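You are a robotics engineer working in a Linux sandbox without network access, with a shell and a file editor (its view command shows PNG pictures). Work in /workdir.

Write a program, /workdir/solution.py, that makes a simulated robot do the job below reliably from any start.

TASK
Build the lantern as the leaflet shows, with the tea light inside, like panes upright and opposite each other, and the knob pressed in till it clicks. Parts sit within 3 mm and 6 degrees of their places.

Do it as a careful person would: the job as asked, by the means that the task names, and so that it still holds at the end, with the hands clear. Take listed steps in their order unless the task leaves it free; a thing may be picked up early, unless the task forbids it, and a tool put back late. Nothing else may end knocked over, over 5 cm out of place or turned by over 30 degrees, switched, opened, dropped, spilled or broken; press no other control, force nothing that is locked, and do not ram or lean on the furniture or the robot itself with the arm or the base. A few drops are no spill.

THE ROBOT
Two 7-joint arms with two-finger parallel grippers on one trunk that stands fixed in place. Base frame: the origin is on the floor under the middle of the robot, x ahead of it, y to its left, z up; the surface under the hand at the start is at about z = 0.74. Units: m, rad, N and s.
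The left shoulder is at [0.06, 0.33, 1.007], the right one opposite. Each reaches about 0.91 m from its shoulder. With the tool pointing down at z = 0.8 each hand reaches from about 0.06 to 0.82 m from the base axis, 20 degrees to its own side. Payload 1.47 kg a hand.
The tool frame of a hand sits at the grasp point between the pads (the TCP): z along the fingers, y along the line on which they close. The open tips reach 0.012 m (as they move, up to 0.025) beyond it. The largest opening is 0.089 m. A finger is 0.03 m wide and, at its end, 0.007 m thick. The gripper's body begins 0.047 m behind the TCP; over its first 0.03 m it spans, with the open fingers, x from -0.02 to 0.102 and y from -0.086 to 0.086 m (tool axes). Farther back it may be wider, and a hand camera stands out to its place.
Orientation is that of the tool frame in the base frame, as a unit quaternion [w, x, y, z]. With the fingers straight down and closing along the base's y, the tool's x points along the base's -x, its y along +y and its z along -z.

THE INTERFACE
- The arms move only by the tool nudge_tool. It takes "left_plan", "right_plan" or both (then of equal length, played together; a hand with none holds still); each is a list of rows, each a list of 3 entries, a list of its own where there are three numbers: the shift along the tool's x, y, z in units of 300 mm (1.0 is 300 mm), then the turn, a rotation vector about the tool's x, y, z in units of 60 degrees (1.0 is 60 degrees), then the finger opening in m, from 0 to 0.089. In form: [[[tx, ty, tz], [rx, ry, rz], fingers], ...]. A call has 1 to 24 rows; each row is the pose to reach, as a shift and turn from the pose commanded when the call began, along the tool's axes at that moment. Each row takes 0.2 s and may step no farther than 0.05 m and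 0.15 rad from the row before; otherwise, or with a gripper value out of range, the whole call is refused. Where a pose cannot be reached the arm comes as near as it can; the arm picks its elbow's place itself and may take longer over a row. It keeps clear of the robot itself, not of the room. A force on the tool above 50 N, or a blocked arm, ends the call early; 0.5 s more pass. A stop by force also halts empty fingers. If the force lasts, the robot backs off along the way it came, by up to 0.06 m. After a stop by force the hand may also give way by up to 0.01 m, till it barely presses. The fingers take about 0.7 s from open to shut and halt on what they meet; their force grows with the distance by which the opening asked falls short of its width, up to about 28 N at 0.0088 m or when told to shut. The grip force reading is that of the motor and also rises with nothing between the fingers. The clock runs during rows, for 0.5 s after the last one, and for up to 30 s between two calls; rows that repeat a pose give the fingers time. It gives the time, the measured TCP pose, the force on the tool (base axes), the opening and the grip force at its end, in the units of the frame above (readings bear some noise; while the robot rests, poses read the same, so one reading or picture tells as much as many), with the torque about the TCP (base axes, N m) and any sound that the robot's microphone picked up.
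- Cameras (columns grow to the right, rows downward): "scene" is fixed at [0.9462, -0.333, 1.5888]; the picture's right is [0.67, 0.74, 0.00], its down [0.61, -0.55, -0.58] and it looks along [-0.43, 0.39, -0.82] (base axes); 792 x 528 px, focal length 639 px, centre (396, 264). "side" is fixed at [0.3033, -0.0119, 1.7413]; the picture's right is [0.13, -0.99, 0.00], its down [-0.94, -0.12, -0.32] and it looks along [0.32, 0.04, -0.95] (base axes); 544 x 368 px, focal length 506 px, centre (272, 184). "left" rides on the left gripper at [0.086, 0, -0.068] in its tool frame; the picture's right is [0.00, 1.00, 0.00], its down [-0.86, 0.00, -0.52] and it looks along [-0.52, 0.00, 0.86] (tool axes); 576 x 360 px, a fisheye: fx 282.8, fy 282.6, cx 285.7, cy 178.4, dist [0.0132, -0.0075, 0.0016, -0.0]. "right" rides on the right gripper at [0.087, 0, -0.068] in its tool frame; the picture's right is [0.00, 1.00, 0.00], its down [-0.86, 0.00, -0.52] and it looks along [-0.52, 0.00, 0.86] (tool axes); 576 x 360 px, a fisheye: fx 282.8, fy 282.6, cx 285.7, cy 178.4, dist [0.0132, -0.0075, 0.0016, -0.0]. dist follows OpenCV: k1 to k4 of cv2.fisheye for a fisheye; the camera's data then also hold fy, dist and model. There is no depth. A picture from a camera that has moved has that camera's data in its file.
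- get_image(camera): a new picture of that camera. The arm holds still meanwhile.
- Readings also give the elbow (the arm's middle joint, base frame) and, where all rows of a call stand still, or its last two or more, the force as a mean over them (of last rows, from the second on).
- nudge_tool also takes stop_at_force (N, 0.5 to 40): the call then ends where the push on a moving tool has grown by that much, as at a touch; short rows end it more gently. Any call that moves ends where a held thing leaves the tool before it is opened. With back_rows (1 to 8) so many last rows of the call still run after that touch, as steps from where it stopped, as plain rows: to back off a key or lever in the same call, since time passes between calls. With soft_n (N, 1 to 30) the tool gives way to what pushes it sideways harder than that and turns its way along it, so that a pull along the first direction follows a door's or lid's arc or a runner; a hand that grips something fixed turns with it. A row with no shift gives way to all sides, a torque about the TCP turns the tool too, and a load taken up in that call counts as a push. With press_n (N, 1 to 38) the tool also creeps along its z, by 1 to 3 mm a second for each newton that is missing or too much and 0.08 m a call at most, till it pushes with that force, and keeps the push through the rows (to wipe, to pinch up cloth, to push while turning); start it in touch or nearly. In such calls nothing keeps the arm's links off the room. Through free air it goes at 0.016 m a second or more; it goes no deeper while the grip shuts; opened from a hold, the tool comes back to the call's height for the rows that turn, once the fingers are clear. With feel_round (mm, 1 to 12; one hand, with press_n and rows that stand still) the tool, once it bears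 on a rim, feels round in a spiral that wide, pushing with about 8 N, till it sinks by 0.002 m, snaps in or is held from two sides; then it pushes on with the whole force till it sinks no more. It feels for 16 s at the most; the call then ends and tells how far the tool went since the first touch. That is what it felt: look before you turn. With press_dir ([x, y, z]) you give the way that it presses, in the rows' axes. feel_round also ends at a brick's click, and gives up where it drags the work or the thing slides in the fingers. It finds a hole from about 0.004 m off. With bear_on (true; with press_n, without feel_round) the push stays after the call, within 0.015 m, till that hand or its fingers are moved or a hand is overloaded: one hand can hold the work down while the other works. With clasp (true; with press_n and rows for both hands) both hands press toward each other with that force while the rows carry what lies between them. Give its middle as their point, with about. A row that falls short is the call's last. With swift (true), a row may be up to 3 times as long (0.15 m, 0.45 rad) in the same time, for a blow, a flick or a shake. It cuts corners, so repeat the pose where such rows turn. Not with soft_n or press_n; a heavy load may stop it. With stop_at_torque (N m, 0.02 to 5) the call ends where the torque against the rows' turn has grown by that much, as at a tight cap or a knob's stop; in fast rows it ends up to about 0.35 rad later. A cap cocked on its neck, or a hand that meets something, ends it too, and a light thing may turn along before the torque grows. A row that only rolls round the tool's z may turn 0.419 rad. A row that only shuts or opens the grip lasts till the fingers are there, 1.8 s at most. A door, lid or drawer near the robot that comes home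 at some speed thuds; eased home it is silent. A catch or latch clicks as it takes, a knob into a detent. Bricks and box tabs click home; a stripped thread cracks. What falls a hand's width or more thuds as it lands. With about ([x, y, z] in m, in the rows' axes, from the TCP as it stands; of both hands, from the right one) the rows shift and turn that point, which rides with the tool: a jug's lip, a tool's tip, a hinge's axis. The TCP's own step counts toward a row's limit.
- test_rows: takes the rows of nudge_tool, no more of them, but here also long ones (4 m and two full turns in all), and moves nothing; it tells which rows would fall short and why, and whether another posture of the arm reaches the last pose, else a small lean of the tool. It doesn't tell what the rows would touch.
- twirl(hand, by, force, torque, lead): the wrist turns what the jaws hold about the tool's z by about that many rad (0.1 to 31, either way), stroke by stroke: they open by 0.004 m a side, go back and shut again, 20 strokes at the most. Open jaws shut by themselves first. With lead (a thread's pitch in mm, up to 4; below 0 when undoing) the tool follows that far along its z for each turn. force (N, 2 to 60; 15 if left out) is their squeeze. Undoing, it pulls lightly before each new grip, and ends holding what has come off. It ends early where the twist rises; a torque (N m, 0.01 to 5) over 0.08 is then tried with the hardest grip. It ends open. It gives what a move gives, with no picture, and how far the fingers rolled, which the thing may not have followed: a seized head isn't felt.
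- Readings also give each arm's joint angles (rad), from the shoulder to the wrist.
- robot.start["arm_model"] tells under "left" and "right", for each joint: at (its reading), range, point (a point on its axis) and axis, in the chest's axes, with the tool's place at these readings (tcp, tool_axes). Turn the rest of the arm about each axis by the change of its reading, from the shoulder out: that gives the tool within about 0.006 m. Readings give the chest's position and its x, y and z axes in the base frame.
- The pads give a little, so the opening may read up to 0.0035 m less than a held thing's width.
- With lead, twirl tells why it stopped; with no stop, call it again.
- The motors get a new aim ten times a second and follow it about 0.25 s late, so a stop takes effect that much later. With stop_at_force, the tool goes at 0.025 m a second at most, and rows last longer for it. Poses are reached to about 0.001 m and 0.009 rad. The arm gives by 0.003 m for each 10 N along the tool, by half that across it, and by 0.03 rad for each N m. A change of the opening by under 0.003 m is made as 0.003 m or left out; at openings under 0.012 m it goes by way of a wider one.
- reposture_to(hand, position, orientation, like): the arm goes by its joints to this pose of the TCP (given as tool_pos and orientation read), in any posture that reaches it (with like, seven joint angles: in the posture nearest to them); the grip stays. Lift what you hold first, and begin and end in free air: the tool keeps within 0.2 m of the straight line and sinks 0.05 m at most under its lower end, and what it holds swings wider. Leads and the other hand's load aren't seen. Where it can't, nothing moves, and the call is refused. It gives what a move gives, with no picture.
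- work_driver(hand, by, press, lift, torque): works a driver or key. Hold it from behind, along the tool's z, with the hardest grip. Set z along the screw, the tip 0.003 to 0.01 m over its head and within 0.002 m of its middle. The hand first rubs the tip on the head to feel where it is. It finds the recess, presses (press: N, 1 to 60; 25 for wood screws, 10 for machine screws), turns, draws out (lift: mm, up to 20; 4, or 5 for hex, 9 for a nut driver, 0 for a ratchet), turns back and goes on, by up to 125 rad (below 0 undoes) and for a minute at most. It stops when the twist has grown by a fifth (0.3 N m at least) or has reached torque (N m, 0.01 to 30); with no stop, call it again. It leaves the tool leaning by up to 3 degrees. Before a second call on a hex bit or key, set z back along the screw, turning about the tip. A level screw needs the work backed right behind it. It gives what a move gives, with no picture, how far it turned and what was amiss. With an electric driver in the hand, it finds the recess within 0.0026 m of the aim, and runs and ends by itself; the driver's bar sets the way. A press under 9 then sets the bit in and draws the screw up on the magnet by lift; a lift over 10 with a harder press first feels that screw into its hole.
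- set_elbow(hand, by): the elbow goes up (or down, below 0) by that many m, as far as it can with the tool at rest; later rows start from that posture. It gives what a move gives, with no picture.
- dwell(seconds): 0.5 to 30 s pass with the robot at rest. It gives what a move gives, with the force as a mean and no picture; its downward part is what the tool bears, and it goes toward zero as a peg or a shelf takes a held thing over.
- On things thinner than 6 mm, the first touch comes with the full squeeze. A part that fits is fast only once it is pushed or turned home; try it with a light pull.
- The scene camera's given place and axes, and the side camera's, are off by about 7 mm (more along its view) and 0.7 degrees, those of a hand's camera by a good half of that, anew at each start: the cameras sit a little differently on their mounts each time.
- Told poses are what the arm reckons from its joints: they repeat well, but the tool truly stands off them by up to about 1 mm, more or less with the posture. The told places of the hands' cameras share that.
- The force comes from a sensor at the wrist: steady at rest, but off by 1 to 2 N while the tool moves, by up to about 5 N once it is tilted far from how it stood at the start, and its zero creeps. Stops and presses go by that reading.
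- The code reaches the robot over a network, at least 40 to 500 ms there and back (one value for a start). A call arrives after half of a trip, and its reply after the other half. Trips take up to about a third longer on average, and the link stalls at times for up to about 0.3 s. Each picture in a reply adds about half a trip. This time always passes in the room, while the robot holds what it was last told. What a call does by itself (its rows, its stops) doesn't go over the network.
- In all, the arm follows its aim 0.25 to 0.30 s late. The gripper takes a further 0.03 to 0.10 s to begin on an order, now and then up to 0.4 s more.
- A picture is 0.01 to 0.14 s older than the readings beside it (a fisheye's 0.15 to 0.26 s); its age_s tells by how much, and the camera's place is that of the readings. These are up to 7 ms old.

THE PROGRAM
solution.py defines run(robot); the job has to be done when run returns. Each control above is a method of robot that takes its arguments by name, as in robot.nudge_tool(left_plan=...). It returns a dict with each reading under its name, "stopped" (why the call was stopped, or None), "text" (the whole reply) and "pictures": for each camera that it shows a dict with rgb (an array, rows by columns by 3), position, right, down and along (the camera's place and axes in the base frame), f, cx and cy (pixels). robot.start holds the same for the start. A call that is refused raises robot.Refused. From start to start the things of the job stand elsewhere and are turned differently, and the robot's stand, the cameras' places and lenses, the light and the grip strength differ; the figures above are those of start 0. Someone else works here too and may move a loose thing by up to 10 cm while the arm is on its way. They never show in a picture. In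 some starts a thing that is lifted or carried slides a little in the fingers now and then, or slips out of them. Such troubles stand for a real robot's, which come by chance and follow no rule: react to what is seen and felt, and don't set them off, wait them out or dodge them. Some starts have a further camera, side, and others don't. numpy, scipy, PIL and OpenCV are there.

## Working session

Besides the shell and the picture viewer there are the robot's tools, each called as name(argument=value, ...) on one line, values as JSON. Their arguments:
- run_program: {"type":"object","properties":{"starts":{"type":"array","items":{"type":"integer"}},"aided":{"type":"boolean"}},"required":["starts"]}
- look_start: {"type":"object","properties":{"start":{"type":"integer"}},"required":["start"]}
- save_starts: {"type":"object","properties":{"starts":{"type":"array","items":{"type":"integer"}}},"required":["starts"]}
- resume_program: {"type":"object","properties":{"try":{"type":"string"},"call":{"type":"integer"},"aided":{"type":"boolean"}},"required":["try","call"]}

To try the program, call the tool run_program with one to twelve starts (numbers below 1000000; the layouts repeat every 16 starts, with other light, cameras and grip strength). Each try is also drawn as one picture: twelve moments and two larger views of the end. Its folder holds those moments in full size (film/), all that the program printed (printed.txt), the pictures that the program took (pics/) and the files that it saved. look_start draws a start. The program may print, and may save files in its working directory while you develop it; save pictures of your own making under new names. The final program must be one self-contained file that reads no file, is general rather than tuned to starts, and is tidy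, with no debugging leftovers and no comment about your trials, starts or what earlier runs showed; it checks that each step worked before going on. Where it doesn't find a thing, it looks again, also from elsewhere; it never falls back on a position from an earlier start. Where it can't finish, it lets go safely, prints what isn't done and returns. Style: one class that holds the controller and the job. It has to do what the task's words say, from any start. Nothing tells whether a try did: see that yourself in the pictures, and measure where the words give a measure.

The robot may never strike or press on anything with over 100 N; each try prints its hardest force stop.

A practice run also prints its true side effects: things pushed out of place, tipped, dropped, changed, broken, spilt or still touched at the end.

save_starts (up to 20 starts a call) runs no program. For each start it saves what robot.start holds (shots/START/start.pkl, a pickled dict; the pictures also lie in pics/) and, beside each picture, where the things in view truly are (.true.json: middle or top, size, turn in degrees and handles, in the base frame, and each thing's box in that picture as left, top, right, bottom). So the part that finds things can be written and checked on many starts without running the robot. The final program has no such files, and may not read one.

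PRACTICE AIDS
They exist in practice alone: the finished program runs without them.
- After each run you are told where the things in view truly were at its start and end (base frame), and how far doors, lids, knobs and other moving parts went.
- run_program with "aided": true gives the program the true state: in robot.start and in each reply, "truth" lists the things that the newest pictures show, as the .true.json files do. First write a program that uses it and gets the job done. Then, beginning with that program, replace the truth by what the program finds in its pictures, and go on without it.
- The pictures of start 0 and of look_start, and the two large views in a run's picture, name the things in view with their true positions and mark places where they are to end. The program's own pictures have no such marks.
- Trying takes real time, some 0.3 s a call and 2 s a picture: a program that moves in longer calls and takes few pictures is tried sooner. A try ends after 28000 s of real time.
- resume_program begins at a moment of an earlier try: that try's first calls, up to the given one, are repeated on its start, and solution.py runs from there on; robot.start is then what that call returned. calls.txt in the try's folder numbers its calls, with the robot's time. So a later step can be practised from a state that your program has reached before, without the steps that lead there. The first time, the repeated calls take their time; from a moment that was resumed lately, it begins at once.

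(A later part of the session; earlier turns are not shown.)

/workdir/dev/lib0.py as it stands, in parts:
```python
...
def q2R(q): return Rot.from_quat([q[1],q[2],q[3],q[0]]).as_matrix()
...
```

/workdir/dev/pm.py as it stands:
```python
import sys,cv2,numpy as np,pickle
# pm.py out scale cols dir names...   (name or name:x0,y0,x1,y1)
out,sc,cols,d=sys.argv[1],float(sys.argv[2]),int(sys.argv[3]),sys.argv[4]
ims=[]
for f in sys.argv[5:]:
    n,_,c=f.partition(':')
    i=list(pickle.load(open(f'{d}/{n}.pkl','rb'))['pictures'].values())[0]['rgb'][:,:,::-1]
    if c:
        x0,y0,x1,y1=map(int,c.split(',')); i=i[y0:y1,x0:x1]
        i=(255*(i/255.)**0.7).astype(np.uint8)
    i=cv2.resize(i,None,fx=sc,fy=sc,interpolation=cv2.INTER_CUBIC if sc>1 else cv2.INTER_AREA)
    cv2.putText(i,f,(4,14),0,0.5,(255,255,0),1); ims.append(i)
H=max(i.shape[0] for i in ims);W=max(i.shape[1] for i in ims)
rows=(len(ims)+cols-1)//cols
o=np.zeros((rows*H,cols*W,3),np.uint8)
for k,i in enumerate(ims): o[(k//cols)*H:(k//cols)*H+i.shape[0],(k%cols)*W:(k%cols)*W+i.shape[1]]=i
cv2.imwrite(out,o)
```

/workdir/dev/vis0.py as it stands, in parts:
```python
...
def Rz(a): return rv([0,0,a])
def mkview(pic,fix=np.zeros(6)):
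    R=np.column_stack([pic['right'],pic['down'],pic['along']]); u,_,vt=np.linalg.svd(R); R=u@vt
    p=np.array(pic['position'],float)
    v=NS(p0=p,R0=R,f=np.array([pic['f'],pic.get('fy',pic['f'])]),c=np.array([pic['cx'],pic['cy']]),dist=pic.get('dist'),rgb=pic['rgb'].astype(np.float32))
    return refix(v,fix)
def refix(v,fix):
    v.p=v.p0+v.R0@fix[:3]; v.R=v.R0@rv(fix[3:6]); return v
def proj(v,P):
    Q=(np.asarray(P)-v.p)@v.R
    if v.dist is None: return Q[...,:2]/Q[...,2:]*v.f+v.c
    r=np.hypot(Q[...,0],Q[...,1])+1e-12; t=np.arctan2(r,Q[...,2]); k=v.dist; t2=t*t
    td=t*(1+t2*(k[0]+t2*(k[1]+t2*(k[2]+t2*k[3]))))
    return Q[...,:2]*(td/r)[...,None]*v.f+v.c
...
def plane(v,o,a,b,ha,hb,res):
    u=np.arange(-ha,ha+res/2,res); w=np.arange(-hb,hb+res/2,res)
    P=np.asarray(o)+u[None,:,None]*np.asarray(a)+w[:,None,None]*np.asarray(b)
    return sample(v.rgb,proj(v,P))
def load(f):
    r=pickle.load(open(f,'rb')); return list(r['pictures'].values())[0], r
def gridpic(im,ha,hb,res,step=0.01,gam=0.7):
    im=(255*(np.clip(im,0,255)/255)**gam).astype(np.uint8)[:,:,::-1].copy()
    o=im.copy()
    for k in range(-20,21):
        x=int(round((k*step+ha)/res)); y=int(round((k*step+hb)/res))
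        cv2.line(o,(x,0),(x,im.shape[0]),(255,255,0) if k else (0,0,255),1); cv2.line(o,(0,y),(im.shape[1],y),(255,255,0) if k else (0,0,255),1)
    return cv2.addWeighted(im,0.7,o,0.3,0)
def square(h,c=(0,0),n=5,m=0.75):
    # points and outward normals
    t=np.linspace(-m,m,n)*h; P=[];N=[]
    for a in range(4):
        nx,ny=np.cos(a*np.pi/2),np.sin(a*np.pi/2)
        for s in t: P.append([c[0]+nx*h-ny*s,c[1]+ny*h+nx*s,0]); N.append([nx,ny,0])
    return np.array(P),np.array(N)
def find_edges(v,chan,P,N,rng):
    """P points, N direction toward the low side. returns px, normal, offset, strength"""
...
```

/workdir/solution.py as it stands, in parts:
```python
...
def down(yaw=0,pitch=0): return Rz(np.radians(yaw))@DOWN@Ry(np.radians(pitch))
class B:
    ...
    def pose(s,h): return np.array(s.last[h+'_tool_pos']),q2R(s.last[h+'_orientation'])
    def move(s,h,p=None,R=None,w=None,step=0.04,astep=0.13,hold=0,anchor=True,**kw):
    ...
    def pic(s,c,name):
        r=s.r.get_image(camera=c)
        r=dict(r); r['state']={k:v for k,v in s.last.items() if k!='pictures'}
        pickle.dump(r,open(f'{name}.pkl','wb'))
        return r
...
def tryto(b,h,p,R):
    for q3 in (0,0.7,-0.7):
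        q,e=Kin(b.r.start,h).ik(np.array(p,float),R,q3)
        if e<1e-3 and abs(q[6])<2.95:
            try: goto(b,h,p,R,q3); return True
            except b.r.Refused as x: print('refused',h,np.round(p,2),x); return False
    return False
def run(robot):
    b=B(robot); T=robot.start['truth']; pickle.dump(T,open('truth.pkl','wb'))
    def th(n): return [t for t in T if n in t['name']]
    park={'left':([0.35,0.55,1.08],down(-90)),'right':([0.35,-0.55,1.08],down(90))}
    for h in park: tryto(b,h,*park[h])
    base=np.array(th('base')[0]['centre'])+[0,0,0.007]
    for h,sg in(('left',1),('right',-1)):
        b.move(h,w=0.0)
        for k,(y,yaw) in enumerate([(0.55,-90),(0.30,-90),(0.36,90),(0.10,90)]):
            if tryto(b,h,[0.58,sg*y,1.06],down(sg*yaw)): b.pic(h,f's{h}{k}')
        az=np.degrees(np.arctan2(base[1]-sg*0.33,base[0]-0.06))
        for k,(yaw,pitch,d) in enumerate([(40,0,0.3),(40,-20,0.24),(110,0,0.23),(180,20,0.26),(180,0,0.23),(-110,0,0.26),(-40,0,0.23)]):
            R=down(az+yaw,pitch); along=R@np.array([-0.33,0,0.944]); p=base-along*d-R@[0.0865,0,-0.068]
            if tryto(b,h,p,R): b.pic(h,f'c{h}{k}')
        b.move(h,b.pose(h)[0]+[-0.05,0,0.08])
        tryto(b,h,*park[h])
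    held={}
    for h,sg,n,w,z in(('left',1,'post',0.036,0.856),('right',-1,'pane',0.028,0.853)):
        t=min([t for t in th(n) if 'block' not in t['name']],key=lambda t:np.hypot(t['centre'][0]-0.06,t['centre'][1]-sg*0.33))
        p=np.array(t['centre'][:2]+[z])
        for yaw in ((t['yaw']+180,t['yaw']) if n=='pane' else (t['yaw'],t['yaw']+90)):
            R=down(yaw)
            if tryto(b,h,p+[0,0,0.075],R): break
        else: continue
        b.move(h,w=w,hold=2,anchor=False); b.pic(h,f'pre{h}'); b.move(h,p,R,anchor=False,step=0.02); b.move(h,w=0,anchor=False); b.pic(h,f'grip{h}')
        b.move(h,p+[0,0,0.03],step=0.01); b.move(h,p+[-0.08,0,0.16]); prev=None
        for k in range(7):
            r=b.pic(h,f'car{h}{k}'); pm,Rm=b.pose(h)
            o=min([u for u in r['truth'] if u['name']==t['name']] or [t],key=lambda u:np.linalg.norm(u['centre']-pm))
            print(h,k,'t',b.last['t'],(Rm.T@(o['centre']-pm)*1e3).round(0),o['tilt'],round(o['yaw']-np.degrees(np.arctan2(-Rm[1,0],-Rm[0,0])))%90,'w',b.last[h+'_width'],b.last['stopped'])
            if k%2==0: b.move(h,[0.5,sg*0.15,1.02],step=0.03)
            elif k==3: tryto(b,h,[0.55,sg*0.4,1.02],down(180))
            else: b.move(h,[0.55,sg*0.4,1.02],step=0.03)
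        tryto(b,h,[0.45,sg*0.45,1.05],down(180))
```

View /workdir/view/a.png

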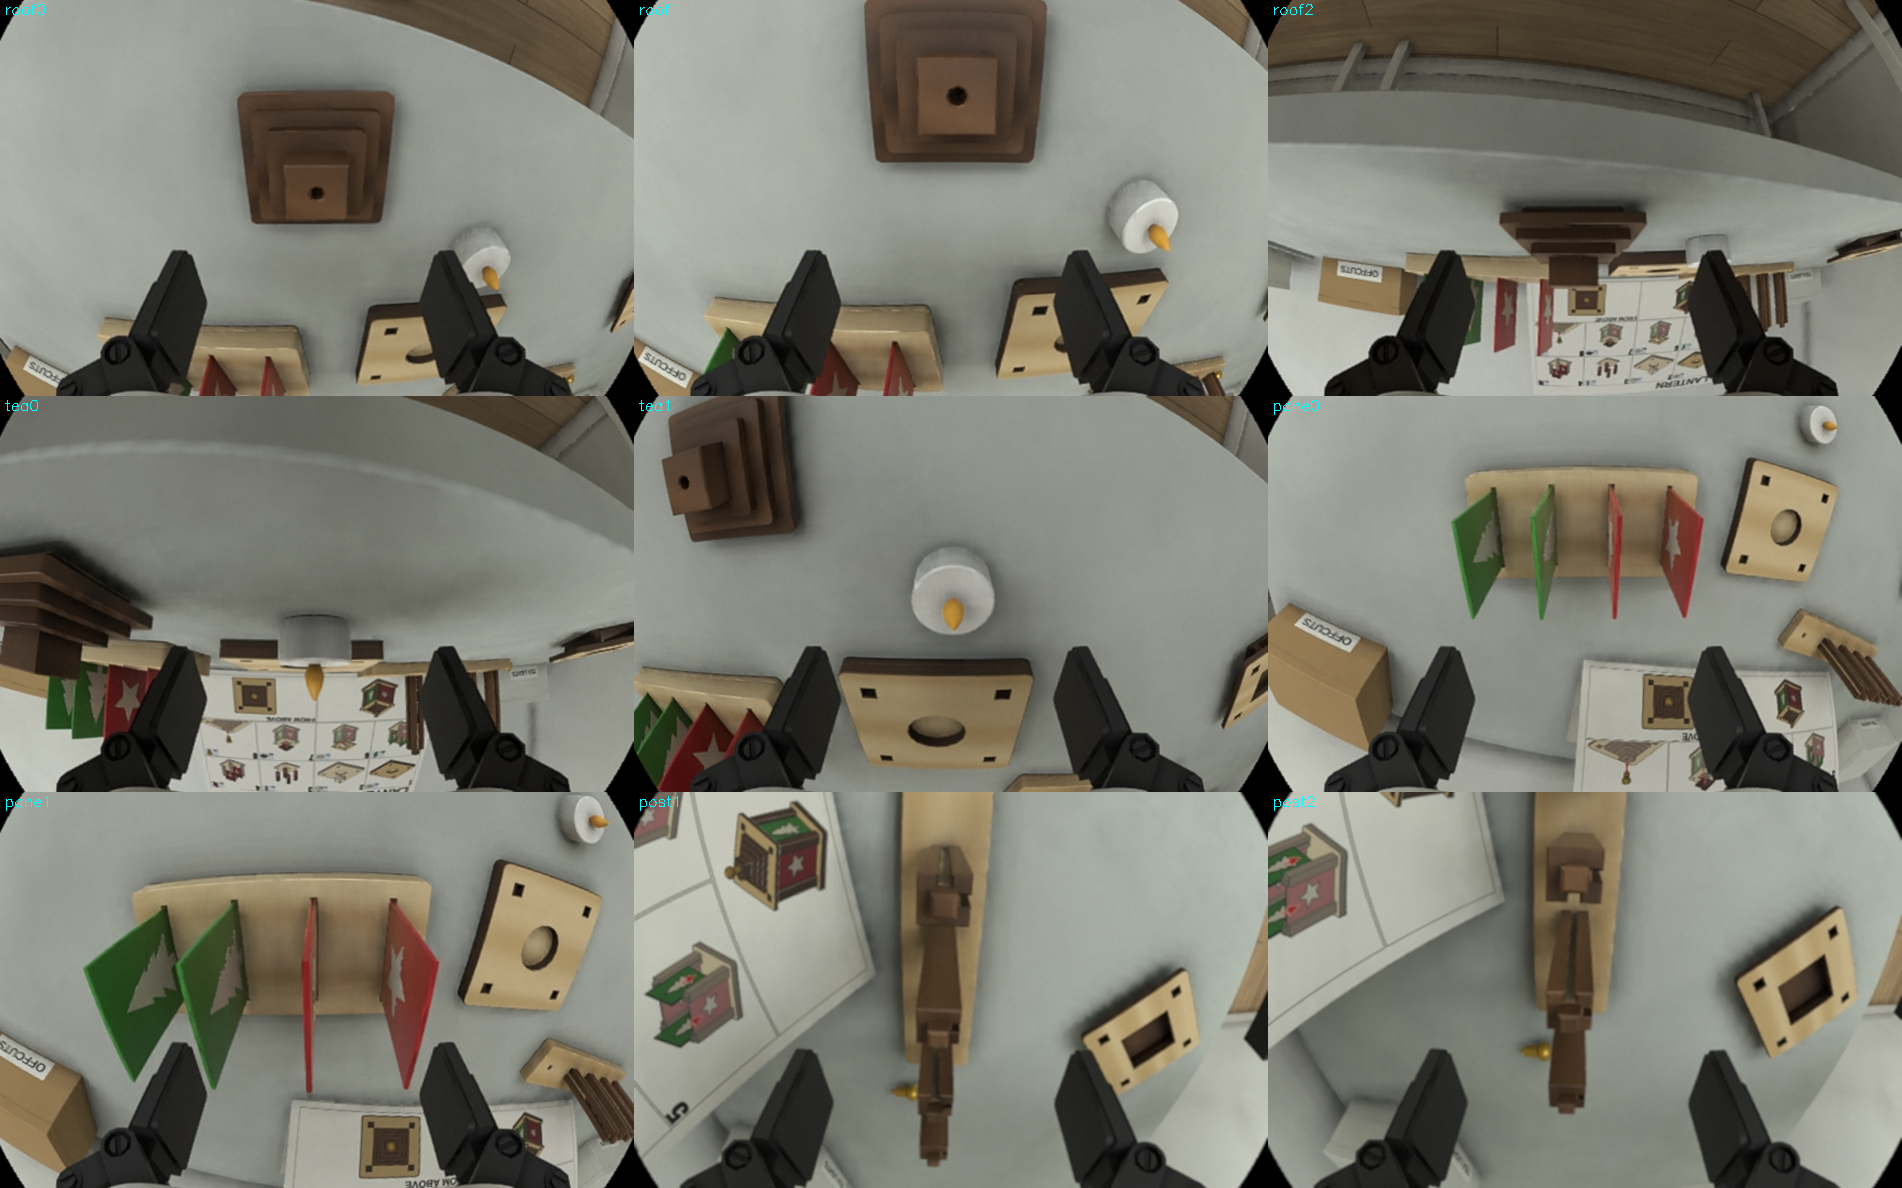

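```bash
cd /workdir; cp solution.py dev/collect1.py; python - <<'E'
src=open('dev/collect1.py').read()
head=src[:src.index('def run(robot)')]
open('dev/head0.py','w').write(head)
open('solution.py','w').write(head+'''
def run(robot):
    b=B(robot); T=robot.start['truth']; pickle.dump(T,open('truth.pkl','wb'))
    def th(n): return [t for t in T if n in t['name']]
    park={'left':([0.35,0.55,1.08],down(-90)),'right':([0.35,-0.55,1.08],down(90))}
    for h in park: tryto(b,h,*park[h])
    base=np.array(th('base')[0]['centre'])+[0,0,0.007]
    for h,sg in(('left',1),('right',-1)):
        b.move(h,w=0.0)
        az=np.degrees(np.arctan2(base[1]-sg*0.33,base[0]-0.06))
        for k,(yaw,pitch,d) in enumerate([(40,0,0.3),(40,-20,0.24),(110,0,0.23),(180,20,0.26),(180,0,0.23),(-110,0,0.26),(-40,0,0.23)]):
            R=down(az+yaw,pitch); along=R@np.array([-0.33,0,0.944]); p=base-along*d-R@[0.0865,0,-0.068]
            if tryto(b,h,p,R): b.pic(h,f'c{h}{k}')
        b.move(h,b.pose(h)[0]+[-0.05,0,0.08])
        tryto(b,h,*park[h])
    h='left'
    def shot(h,pt,yaw,pitch,d,name):
        R=down(yaw,pitch); along=R@np.array([-0.4,0,0.916]); p=np.array(pt)-along*d-R@[0.0865,0,-0.068]
        b.move(h,b.pose(h)[0]*[1,1,0]+[0,0,max(b.pose(h)[0][2],0.95)])
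        if tryto(b,h,[p[0],p[1],max(p[2],0.95)],R):
            b.move(h,p,R,anchor=False,step=0.02,stop_at_force=5); b.pic(h,name)
    k=th('knob')[0]; print(k); print(th('roof'),th('tea'))
    b.move(h,w=0.06)
    for i,yaw in enumerate((0,90,-90)): shot(h,k['centre'],k['yaw']+yaw,15,0.125,f'knob{i}')
    f=th('top frame')[0]
    for i,(yaw,pitch) in enumerate(((0,10),(90,-20),(-90,-20))): shot(h,f['centre'],f['yaw']+yaw,pitch,0.17,f'frame{i}')
    # a post lifted and shown to the other hand
    t=min(th('grooved'),key=lambda t:t['centre'][1]); p=np.array(t['centre'][:2]+[0.856]); R=down(t['yaw']-180 if t['yaw']>130 else t['yaw']-90)
    b.move(h,b.pose(h)[0]*[1,1,0]+[0,0,0.96]); tryto(b,h,p+[0,0,0.075],R); b.move(h,w=0.036,hold=2,anchor=False); b.move(h,p,R,anchor=False,step=0.02); b.move(h,w=0,anchor=False); b.pic(h,'grip')
    b.move(h,p+[0,0,0.03],step=0.01); b.move(h,p+[-0.08,0,0.16]); tryto(b,h,[0.55,0.1,1.1],down(-90+180))
    for i,z in enumerate((0.99,1.02)):
        R=down(-90,-67); along=R@np.array([-0.4,0,0.916]); print(along)
        p=np.array([0.55,0.1,z])-along*0.15-R@[0.0865,0,-0.068]
        if tryto(b,'right',p,R): b.pic('right',f'postside{i}')
    b.move(h,[0.55,0.1,1.1],down(0)); b.pic('right','postside2'); b.move(h,[0.55,0.1,1.1],down(-45)); b.pic('right','postside3')
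    b.move(h,[0.45,0.45,1.1]); tryto(b,'right',*park['right'])
    h='right'; r=th('roof')[0]
    for i,(yaw,pitch,d) in enumerate(((0,20,0.14),(90,-35,0.16),(180,-35,0.16),(-90,-35,0.16))): shot(h,r['centre'],r['yaw']+yaw,pitch,d+0.02,f'roof{i}')
    t=min(th('green'),key=lambda t:t['centre'][1]); shot(h,t['centre'],t['yaw']-90,-30,0.2,'green')
    t=max(th('red'),key=lambda t:t['centre'][1]); shot(h,t['centre'],t['yaw']+90,-20,0.22,'red')
''')
E
```

```text
(no output)
```

run_program(starts=[2], aided=true)

```text
start 2: the program ran to its end; ended at 221 s after 100 calls; force stops 0; side effects: lantern post is still touched; picture: runs/007_start2/film.png
truly, at the start (base frame, m): lantern base middle [0.623, 0.004, 0.747], turned 92.0 degrees; grooved post middle [0.667, 0.377, 0.808], turned 76.0 degrees; grooved post middle [0.654, 0.327, 0.808], turned 166.0 degrees; grooved post middle [0.641, 0.277, 0.808], turned 76.0 degrees; grooved post middle [0.629, 0.226, 0.808], turned 166.0 degrees; battery tea light middle [0.472, 0.459, 0.76], turned -10.0 degrees; red star pane middle [0.555, -0.145, 0.797], turned 22.0 degrees; green tree pane middle [0.592, -0.238, 0.797], turned 22.0 degrees; red star pane middle [0.574, -0.191, 0.797], turned 22.0 degrees; green tree pane middle [0.61, -0.284, 0.797], turned 22.0 degrees; top frame middle [0.446, 0.289, 0.757], turned -96.0 degrees; lantern roof middle [0.422, -0.139, 0.76], turned -7.0 degrees; brass knob middle [0.546, 0.21, 0.747], turned -161.0 degrees; frame rest middle [0.446, 0.289, 0.747], turned -96.0 degrees
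truly, at the end (base frame, m): lantern base middle [0.623, 0.004, 0.747], turned 92.0 degrees; grooved post middle [0.667, 0.377, 0.808], turned 76.0 degrees; grooved post middle [0.654, 0.327, 0.808], turned 166.0 degrees; grooved post middle [0.641, 0.277, 0.808], turned 76.0 degrees; grooved post middle [0.452, 0.442, 1.052], turned 135.0 degrees; battery tea light middle [0.472, 0.459, 0.76], turned -10.0 degrees; red star pane middle [0.555, -0.145, 0.797], turned 22.0 degrees; green tree pane middle [0.592, -0.238, 0.797], turned 22.0 degrees; red star pane middle [0.574, -0.191, 0.797], turned 22.0 degrees; green tree pane middle [0.61, -0.284, 0.797], turned 22.0 degrees; top frame middle [0.446, 0.289, 0.757], turned -96.0 degrees; lantern roof middle [0.422, -0.139, 0.76], turned -7.0 degrees; brass knob middle [0.546, 0.21, 0.747], turned -161.0 degrees; pane block middle [0.582, -0.213, 0.751], turned -68.0 degrees; frame rest middle [0.446, 0.289, 0.747], turned -96.0 degrees; post block middle [0.641, 0.277, 0.748], turned -104.0 degrees
{'name': 'brass knob', 'centre': [0.546, 0.21, 0.747], 'size': [0.018, 0.018, 0.03], 'yaw': -161.0, 'tilt': 79, 'foot_top_z': [0.733, 0.761]}
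[{'name': 'lantern roof', 'centre': [0.422, -0.139, 0.76], 'size': [0.072, 0.072, 0.04], 'yaw': -7.0, 'tilt': 0, 'foot_top_z': [0.74, 0.78]}] [{'name': 'battery tea light', 'centre': [0.472, 0.459, 0.76], 'size': [0.038, 0.038, 0.041], 'yaw': -10.0, 'tilt': 0, 'foot_top_z': [0.74, 0.781]}]
STOP stopped in row 9 (left hand): the force on the tool changed by as much as was asked; the commanded pose now lies on the row's line, as far along as the tool got
[ 2.21928009e-16 -9.99474897e-01  1.02922277e-02]
[ 2.21928009e-16 -9.99474897e-01  1.02922277e-02]
```

```bash
cd /workdir; ls runs/007_start2/*.pkl | xargs -n1 basename | tr '\n' ' '; python dev/pm.py view/a.png 0.82 4 runs/007_start2 $(ls runs/007_start2/*.pkl | xargs -n1 basename | sed 's/.pkl//' | grep -v -e '^c' -e truth)
```

```text
cleft0.pkl cleft1.pkl cleft2.pkl cleft3.pkl cleft4.pkl cleft5.pkl cleft6.pkl cright0.pkl cright1.pkl cright2.pkl cright3.pkl cright4.pkl cright5.pkl cright6.pkl frame0.pkl frame1.pkl frame2.pkl green.pkl grip.pkl knob0.pkl knob1.pkl knob2.pkl postside2.pkl postside3.pkl red.pkl roof0.pkl roof1.pkl roof2.pkl roof3.pkl truth.pkl 
```

View /workdir/view/a.png

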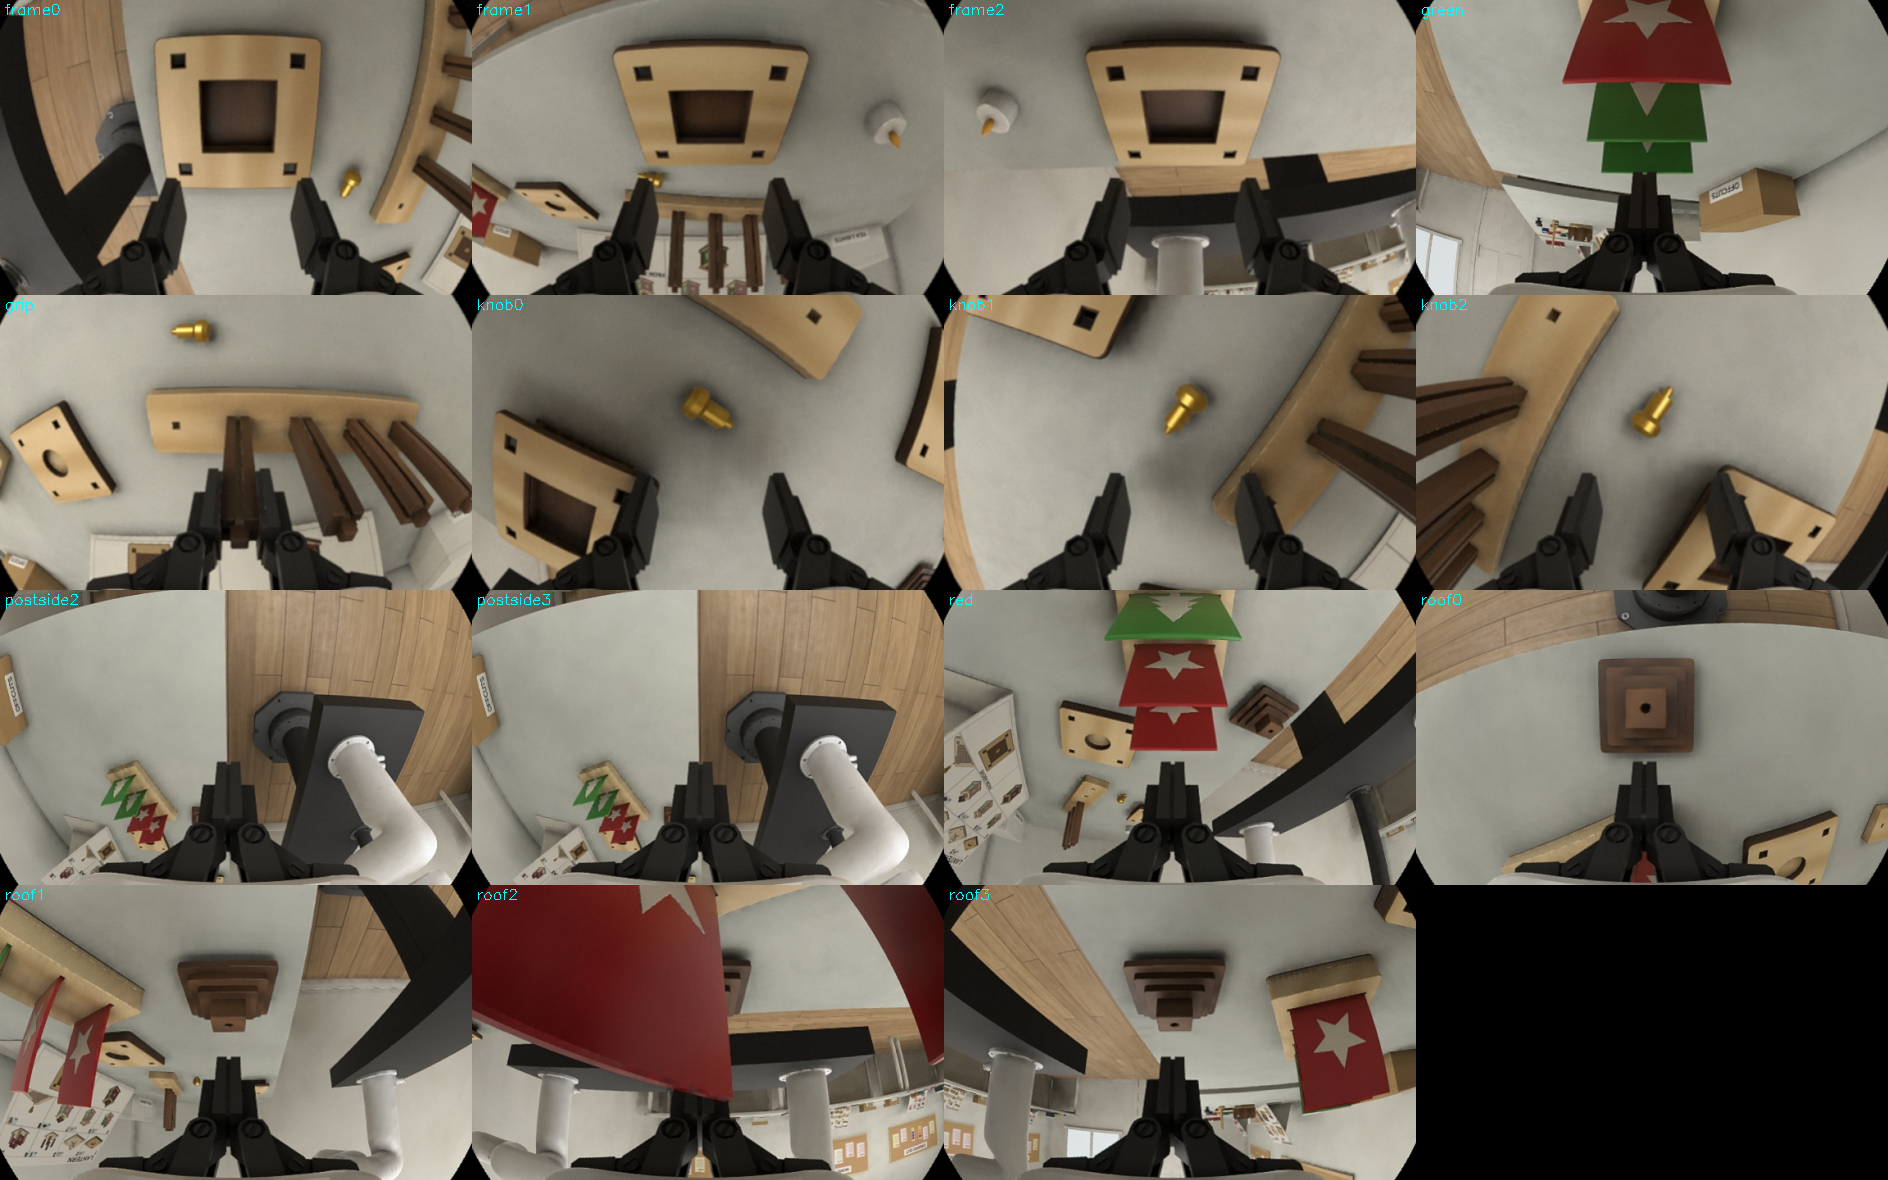

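```bash
cd /workdir; cat > dev/cal1.py <<'E'
import sys,glob; sys.path.insert(0,'dev')
from vis0 import *
np.set_printoptions(precision=2,suppress=True,linewidth=200)
def calib(d,h):
    T=pickle.load(open(d+'/truth.pkl','rb')); b=[t for t in T if 'base' in t['name']][0]
    V=[mkview(load(f)[0]) for f in sorted(glob.glob(f'{d}/c{h}?.pkl'))]
    def model(d):
        H,p,h=d[:3]
        P,N=square(H,n=20); Ps=[P];Ns=[N]
        for sx in(-1,1):
            for sy in(-1,1):
                P,N=square(h,(sx*p,sy*p),n=3,m=0.45); Ps.append(P);Ns.append(-N)
        return np.vstack(Ps),np.vstack(Ns)
    def world(x,P,N):
        R=Rz(x[3]); return P@R.T+x[:3],N@R.T
    x=np.r_[b['centre'][:2],0.754,np.radians(b['yaw']),np.zeros(6),0.06,0.042,0.005]
    def chan(v): return v.rgb[...,0]*1.0-v.rgb[...,2]*0.6
    for rng in (12,8,5,3,2,2):
        obs=[]
        for v in V:
            refix(v,x[4:10]); P,N=world(x,*model(x[10:]))
            u,n,off,st=find_edges(v,chan(v),P,N,rng)
            obs.append((u,n,(st>3)&(u[:,1]>3)&(u[:,1]<205)))
        def res(x):
            o=[]; P,N=world(x,*model(x[10:]))
            for v,(u,n,ok) in zip(V,obs):
                refix(v,x[4:10]); o.append(((proj(v,P)-u)*n).sum(1)[ok])
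            return np.concatenate(o+[(x[10:]-[0.0597,0.042,0.0048])*1e5*(rng>3)])
        s=least_squares(res,x,loss='soft_l1',f_scale=0.5,x_scale=1e-3); x=s.x
    print(d,h,len(V),(x[:3]-b['centre']-[0,0,.007])*1e3,(np.degrees(x[3])-b['yaw']).round(1),x[4:7]*1e3,np.degrees(x[7:10]),x[10:]*1e3,np.std(s.fun).round(2))
    np.save(f'{d}/fix_{h}.npy',x[4:10])
for d in sys.argv[1:]:
    for h in('left','right'): calib(d,h)
E
python dev/cal1.py runs/007_start2 runs/006_start*
cat > dev/m1.py <<'E'
import sys; sys.path.insert(0,'dev')
from vis0 import *
d='runs/007_start2/'
def V(n,h): return mkview(load(d+n+'.pkl')[0],np.load(d+f'fix_{h}.npy'))
ims=[]
for n in('knob0','knob1','knob2'):
    ims.append(gridpic(plane(V(n,'left'),[0.546,0.21,0.747],[1,0,0],[0,1,0],0.03,0.03,0.0001),0.03,0.03,0.0001,0.005))
a=np.radians(-7); ex=np.array([np.cos(a),np.sin(a),0]); ey=np.array([-np.sin(a),np.cos(a),0])
ims.append(gridpic(plane(V('roof0','right'),[0.422,-0.139,0.78],ex,ey,0.03,0.03,0.0001),0.03,0.03,0.0001,0.005))
v=V('roof0','right'); r=load(d+'roof0.pkl')[1]['state']; from lib0 import q2R
R=q2R(r['right_orientation']); p=np.array(r['right_tool_pos'])
ims.append(gridpic(plane(v,p+R@[0.015,0,-0.02],R[:,1],-R[:,2],0.06,0.06,0.0002),0.06,0.06,0.0002,0.01,gam=0.4))
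v=V('grip','left'); r=load(d+'grip.pkl')[1]['state']
R=q2R(r['left_orientation']); p=np.array(r['left_tool_pos'])
ims.append(gridpic(plane(v,p+R@[0.009,0,-0.0],R[:,1],-R[:,2],0.03,0.03,0.0001),0.03,0.03,0.0001,0.005,gam=0.4))
cv2.imwrite('view/a.png',np.vstack([np.hstack(ims[:3]),np.hstack(ims[3:6])]))
E
python dev/m1.py
```

```text
runs/007_start2 left 7 [-1.26 -0.19 -0.72] -0.3 [-1.12  0.25 -4.57] [-0.25 -0.34 -0.  ] [59.89 42.37  4.64] 0.22
runs/007_start2 right 7 [ 0.35  0.68 -0.44] -0.0 [ 2.39  0.9  -7.46] [-0.1   0.41 -0.18] [59.46 42.15  4.81] 0.19
runs/006_start16 left 7 [-0.13  0.16 -1.39] -0.5 [ 1.97 -0.53  3.92] [-0.34 -0.34  0.48] [59.05 41.86  4.81] 0.2
runs/006_start16 right 7 [-0.61  1.34 -0.41] -0.2 [-0.04 -2.02 -0.89] [-0.31 -0.49  0.17] [59.47 42.06  4.6 ] 0.2
runs/006_start17 left 7 [ 0.93 -0.27 -1.29] -0.9 [-0.87  0.65  3.26] [0.16 0.12 0.18] [59.34 42.01  4.68] 0.29
runs/006_start17 right 7 [ 0.25  0.58 -0.65] -0.8 [ 0.28  2.4  -3.87] [0.79 0.03 0.22] [59.47 42.08  4.59] 0.21
runs/006_start18 left 7 [0.31 0.04 0.01] 0.1 [ 1.25  2.51 -9.02] [ 0.17  0.22 -0.44] [59.3  41.98  4.69] 0.21
runs/006_start18 right 7 [-0.59  0.64 -1.31] -0.6 [ 2.11 -0.22  0.57] [-0.24  0.34  0.18] [59.06 41.87  4.81] 0.26
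runs/006_start19 left 7 [ 0.36  0.23 -0.66] -0.2 [0.77 1.68 1.71] [-0.33 -0.11  0.02] [59.25 42.    4.86] 0.15
runs/006_start19 right 7 [-0.07  0.29 -1.01] 0.0 [-1.18 -3.25  1.81] [-0.06  0.52 -0.85] [59.1  41.87  4.78] 0.15
runs/006_start20 left 7 [-0.49  0.37 -1.86] -0.1 [-0.73  4.59 -5.04] [-0.47  0.25 -0.36] [59.31 42.    4.73] 0.21
runs/006_start20 right 7 [-1.12  0.02 -4.54] -0.6 [3.79 1.22 2.07] [ 0.2  -0.42  0.45] [60.15 42.59  4.8 ] 0.46
runs/006_start21 left 7 [-0.78 -0.7  -2.56] 0.2 [-0.02 -0.03 -1.67] [-0.18  0.84  0.19] [59.7  42.32  4.89] 0.77
runs/006_start21 right 7 [-0.31  0.28 -2.26] 0.0 [-2.47  0.75 -7.83] [-0.35  0.27 -0.44] [59.29 42.02  4.79] 0.23
runs/006_start22 left 7 [-0.61 -0.44 -0.26] -0.4 [ 3.45  1.8  -5.39] [0.43 0.13 0.67] [58.8  41.68  4.79] 0.18
runs/006_start22 right 7 [ 0.21 -0.57 -0.81] -0.4 [-3.29 -3.22 -8.04] [-0.37  0.21  0.57] [59.25 42.    4.82] 0.15
runs/006_start23 left 7 [ 0.37  0.59 -1.51] -0.0 [-0.03 -2.16  2.77] [-0.4  -0.04 -0.15] [59.36 42.06  4.8 ] 0.42
runs/006_start23 right 7 [-0.51 -0.78 -1.75] -0.2 [1.92 3.49 2.37] [ 0.38 -0.54  0.18] [59.18 41.94  4.78] 0.27
```

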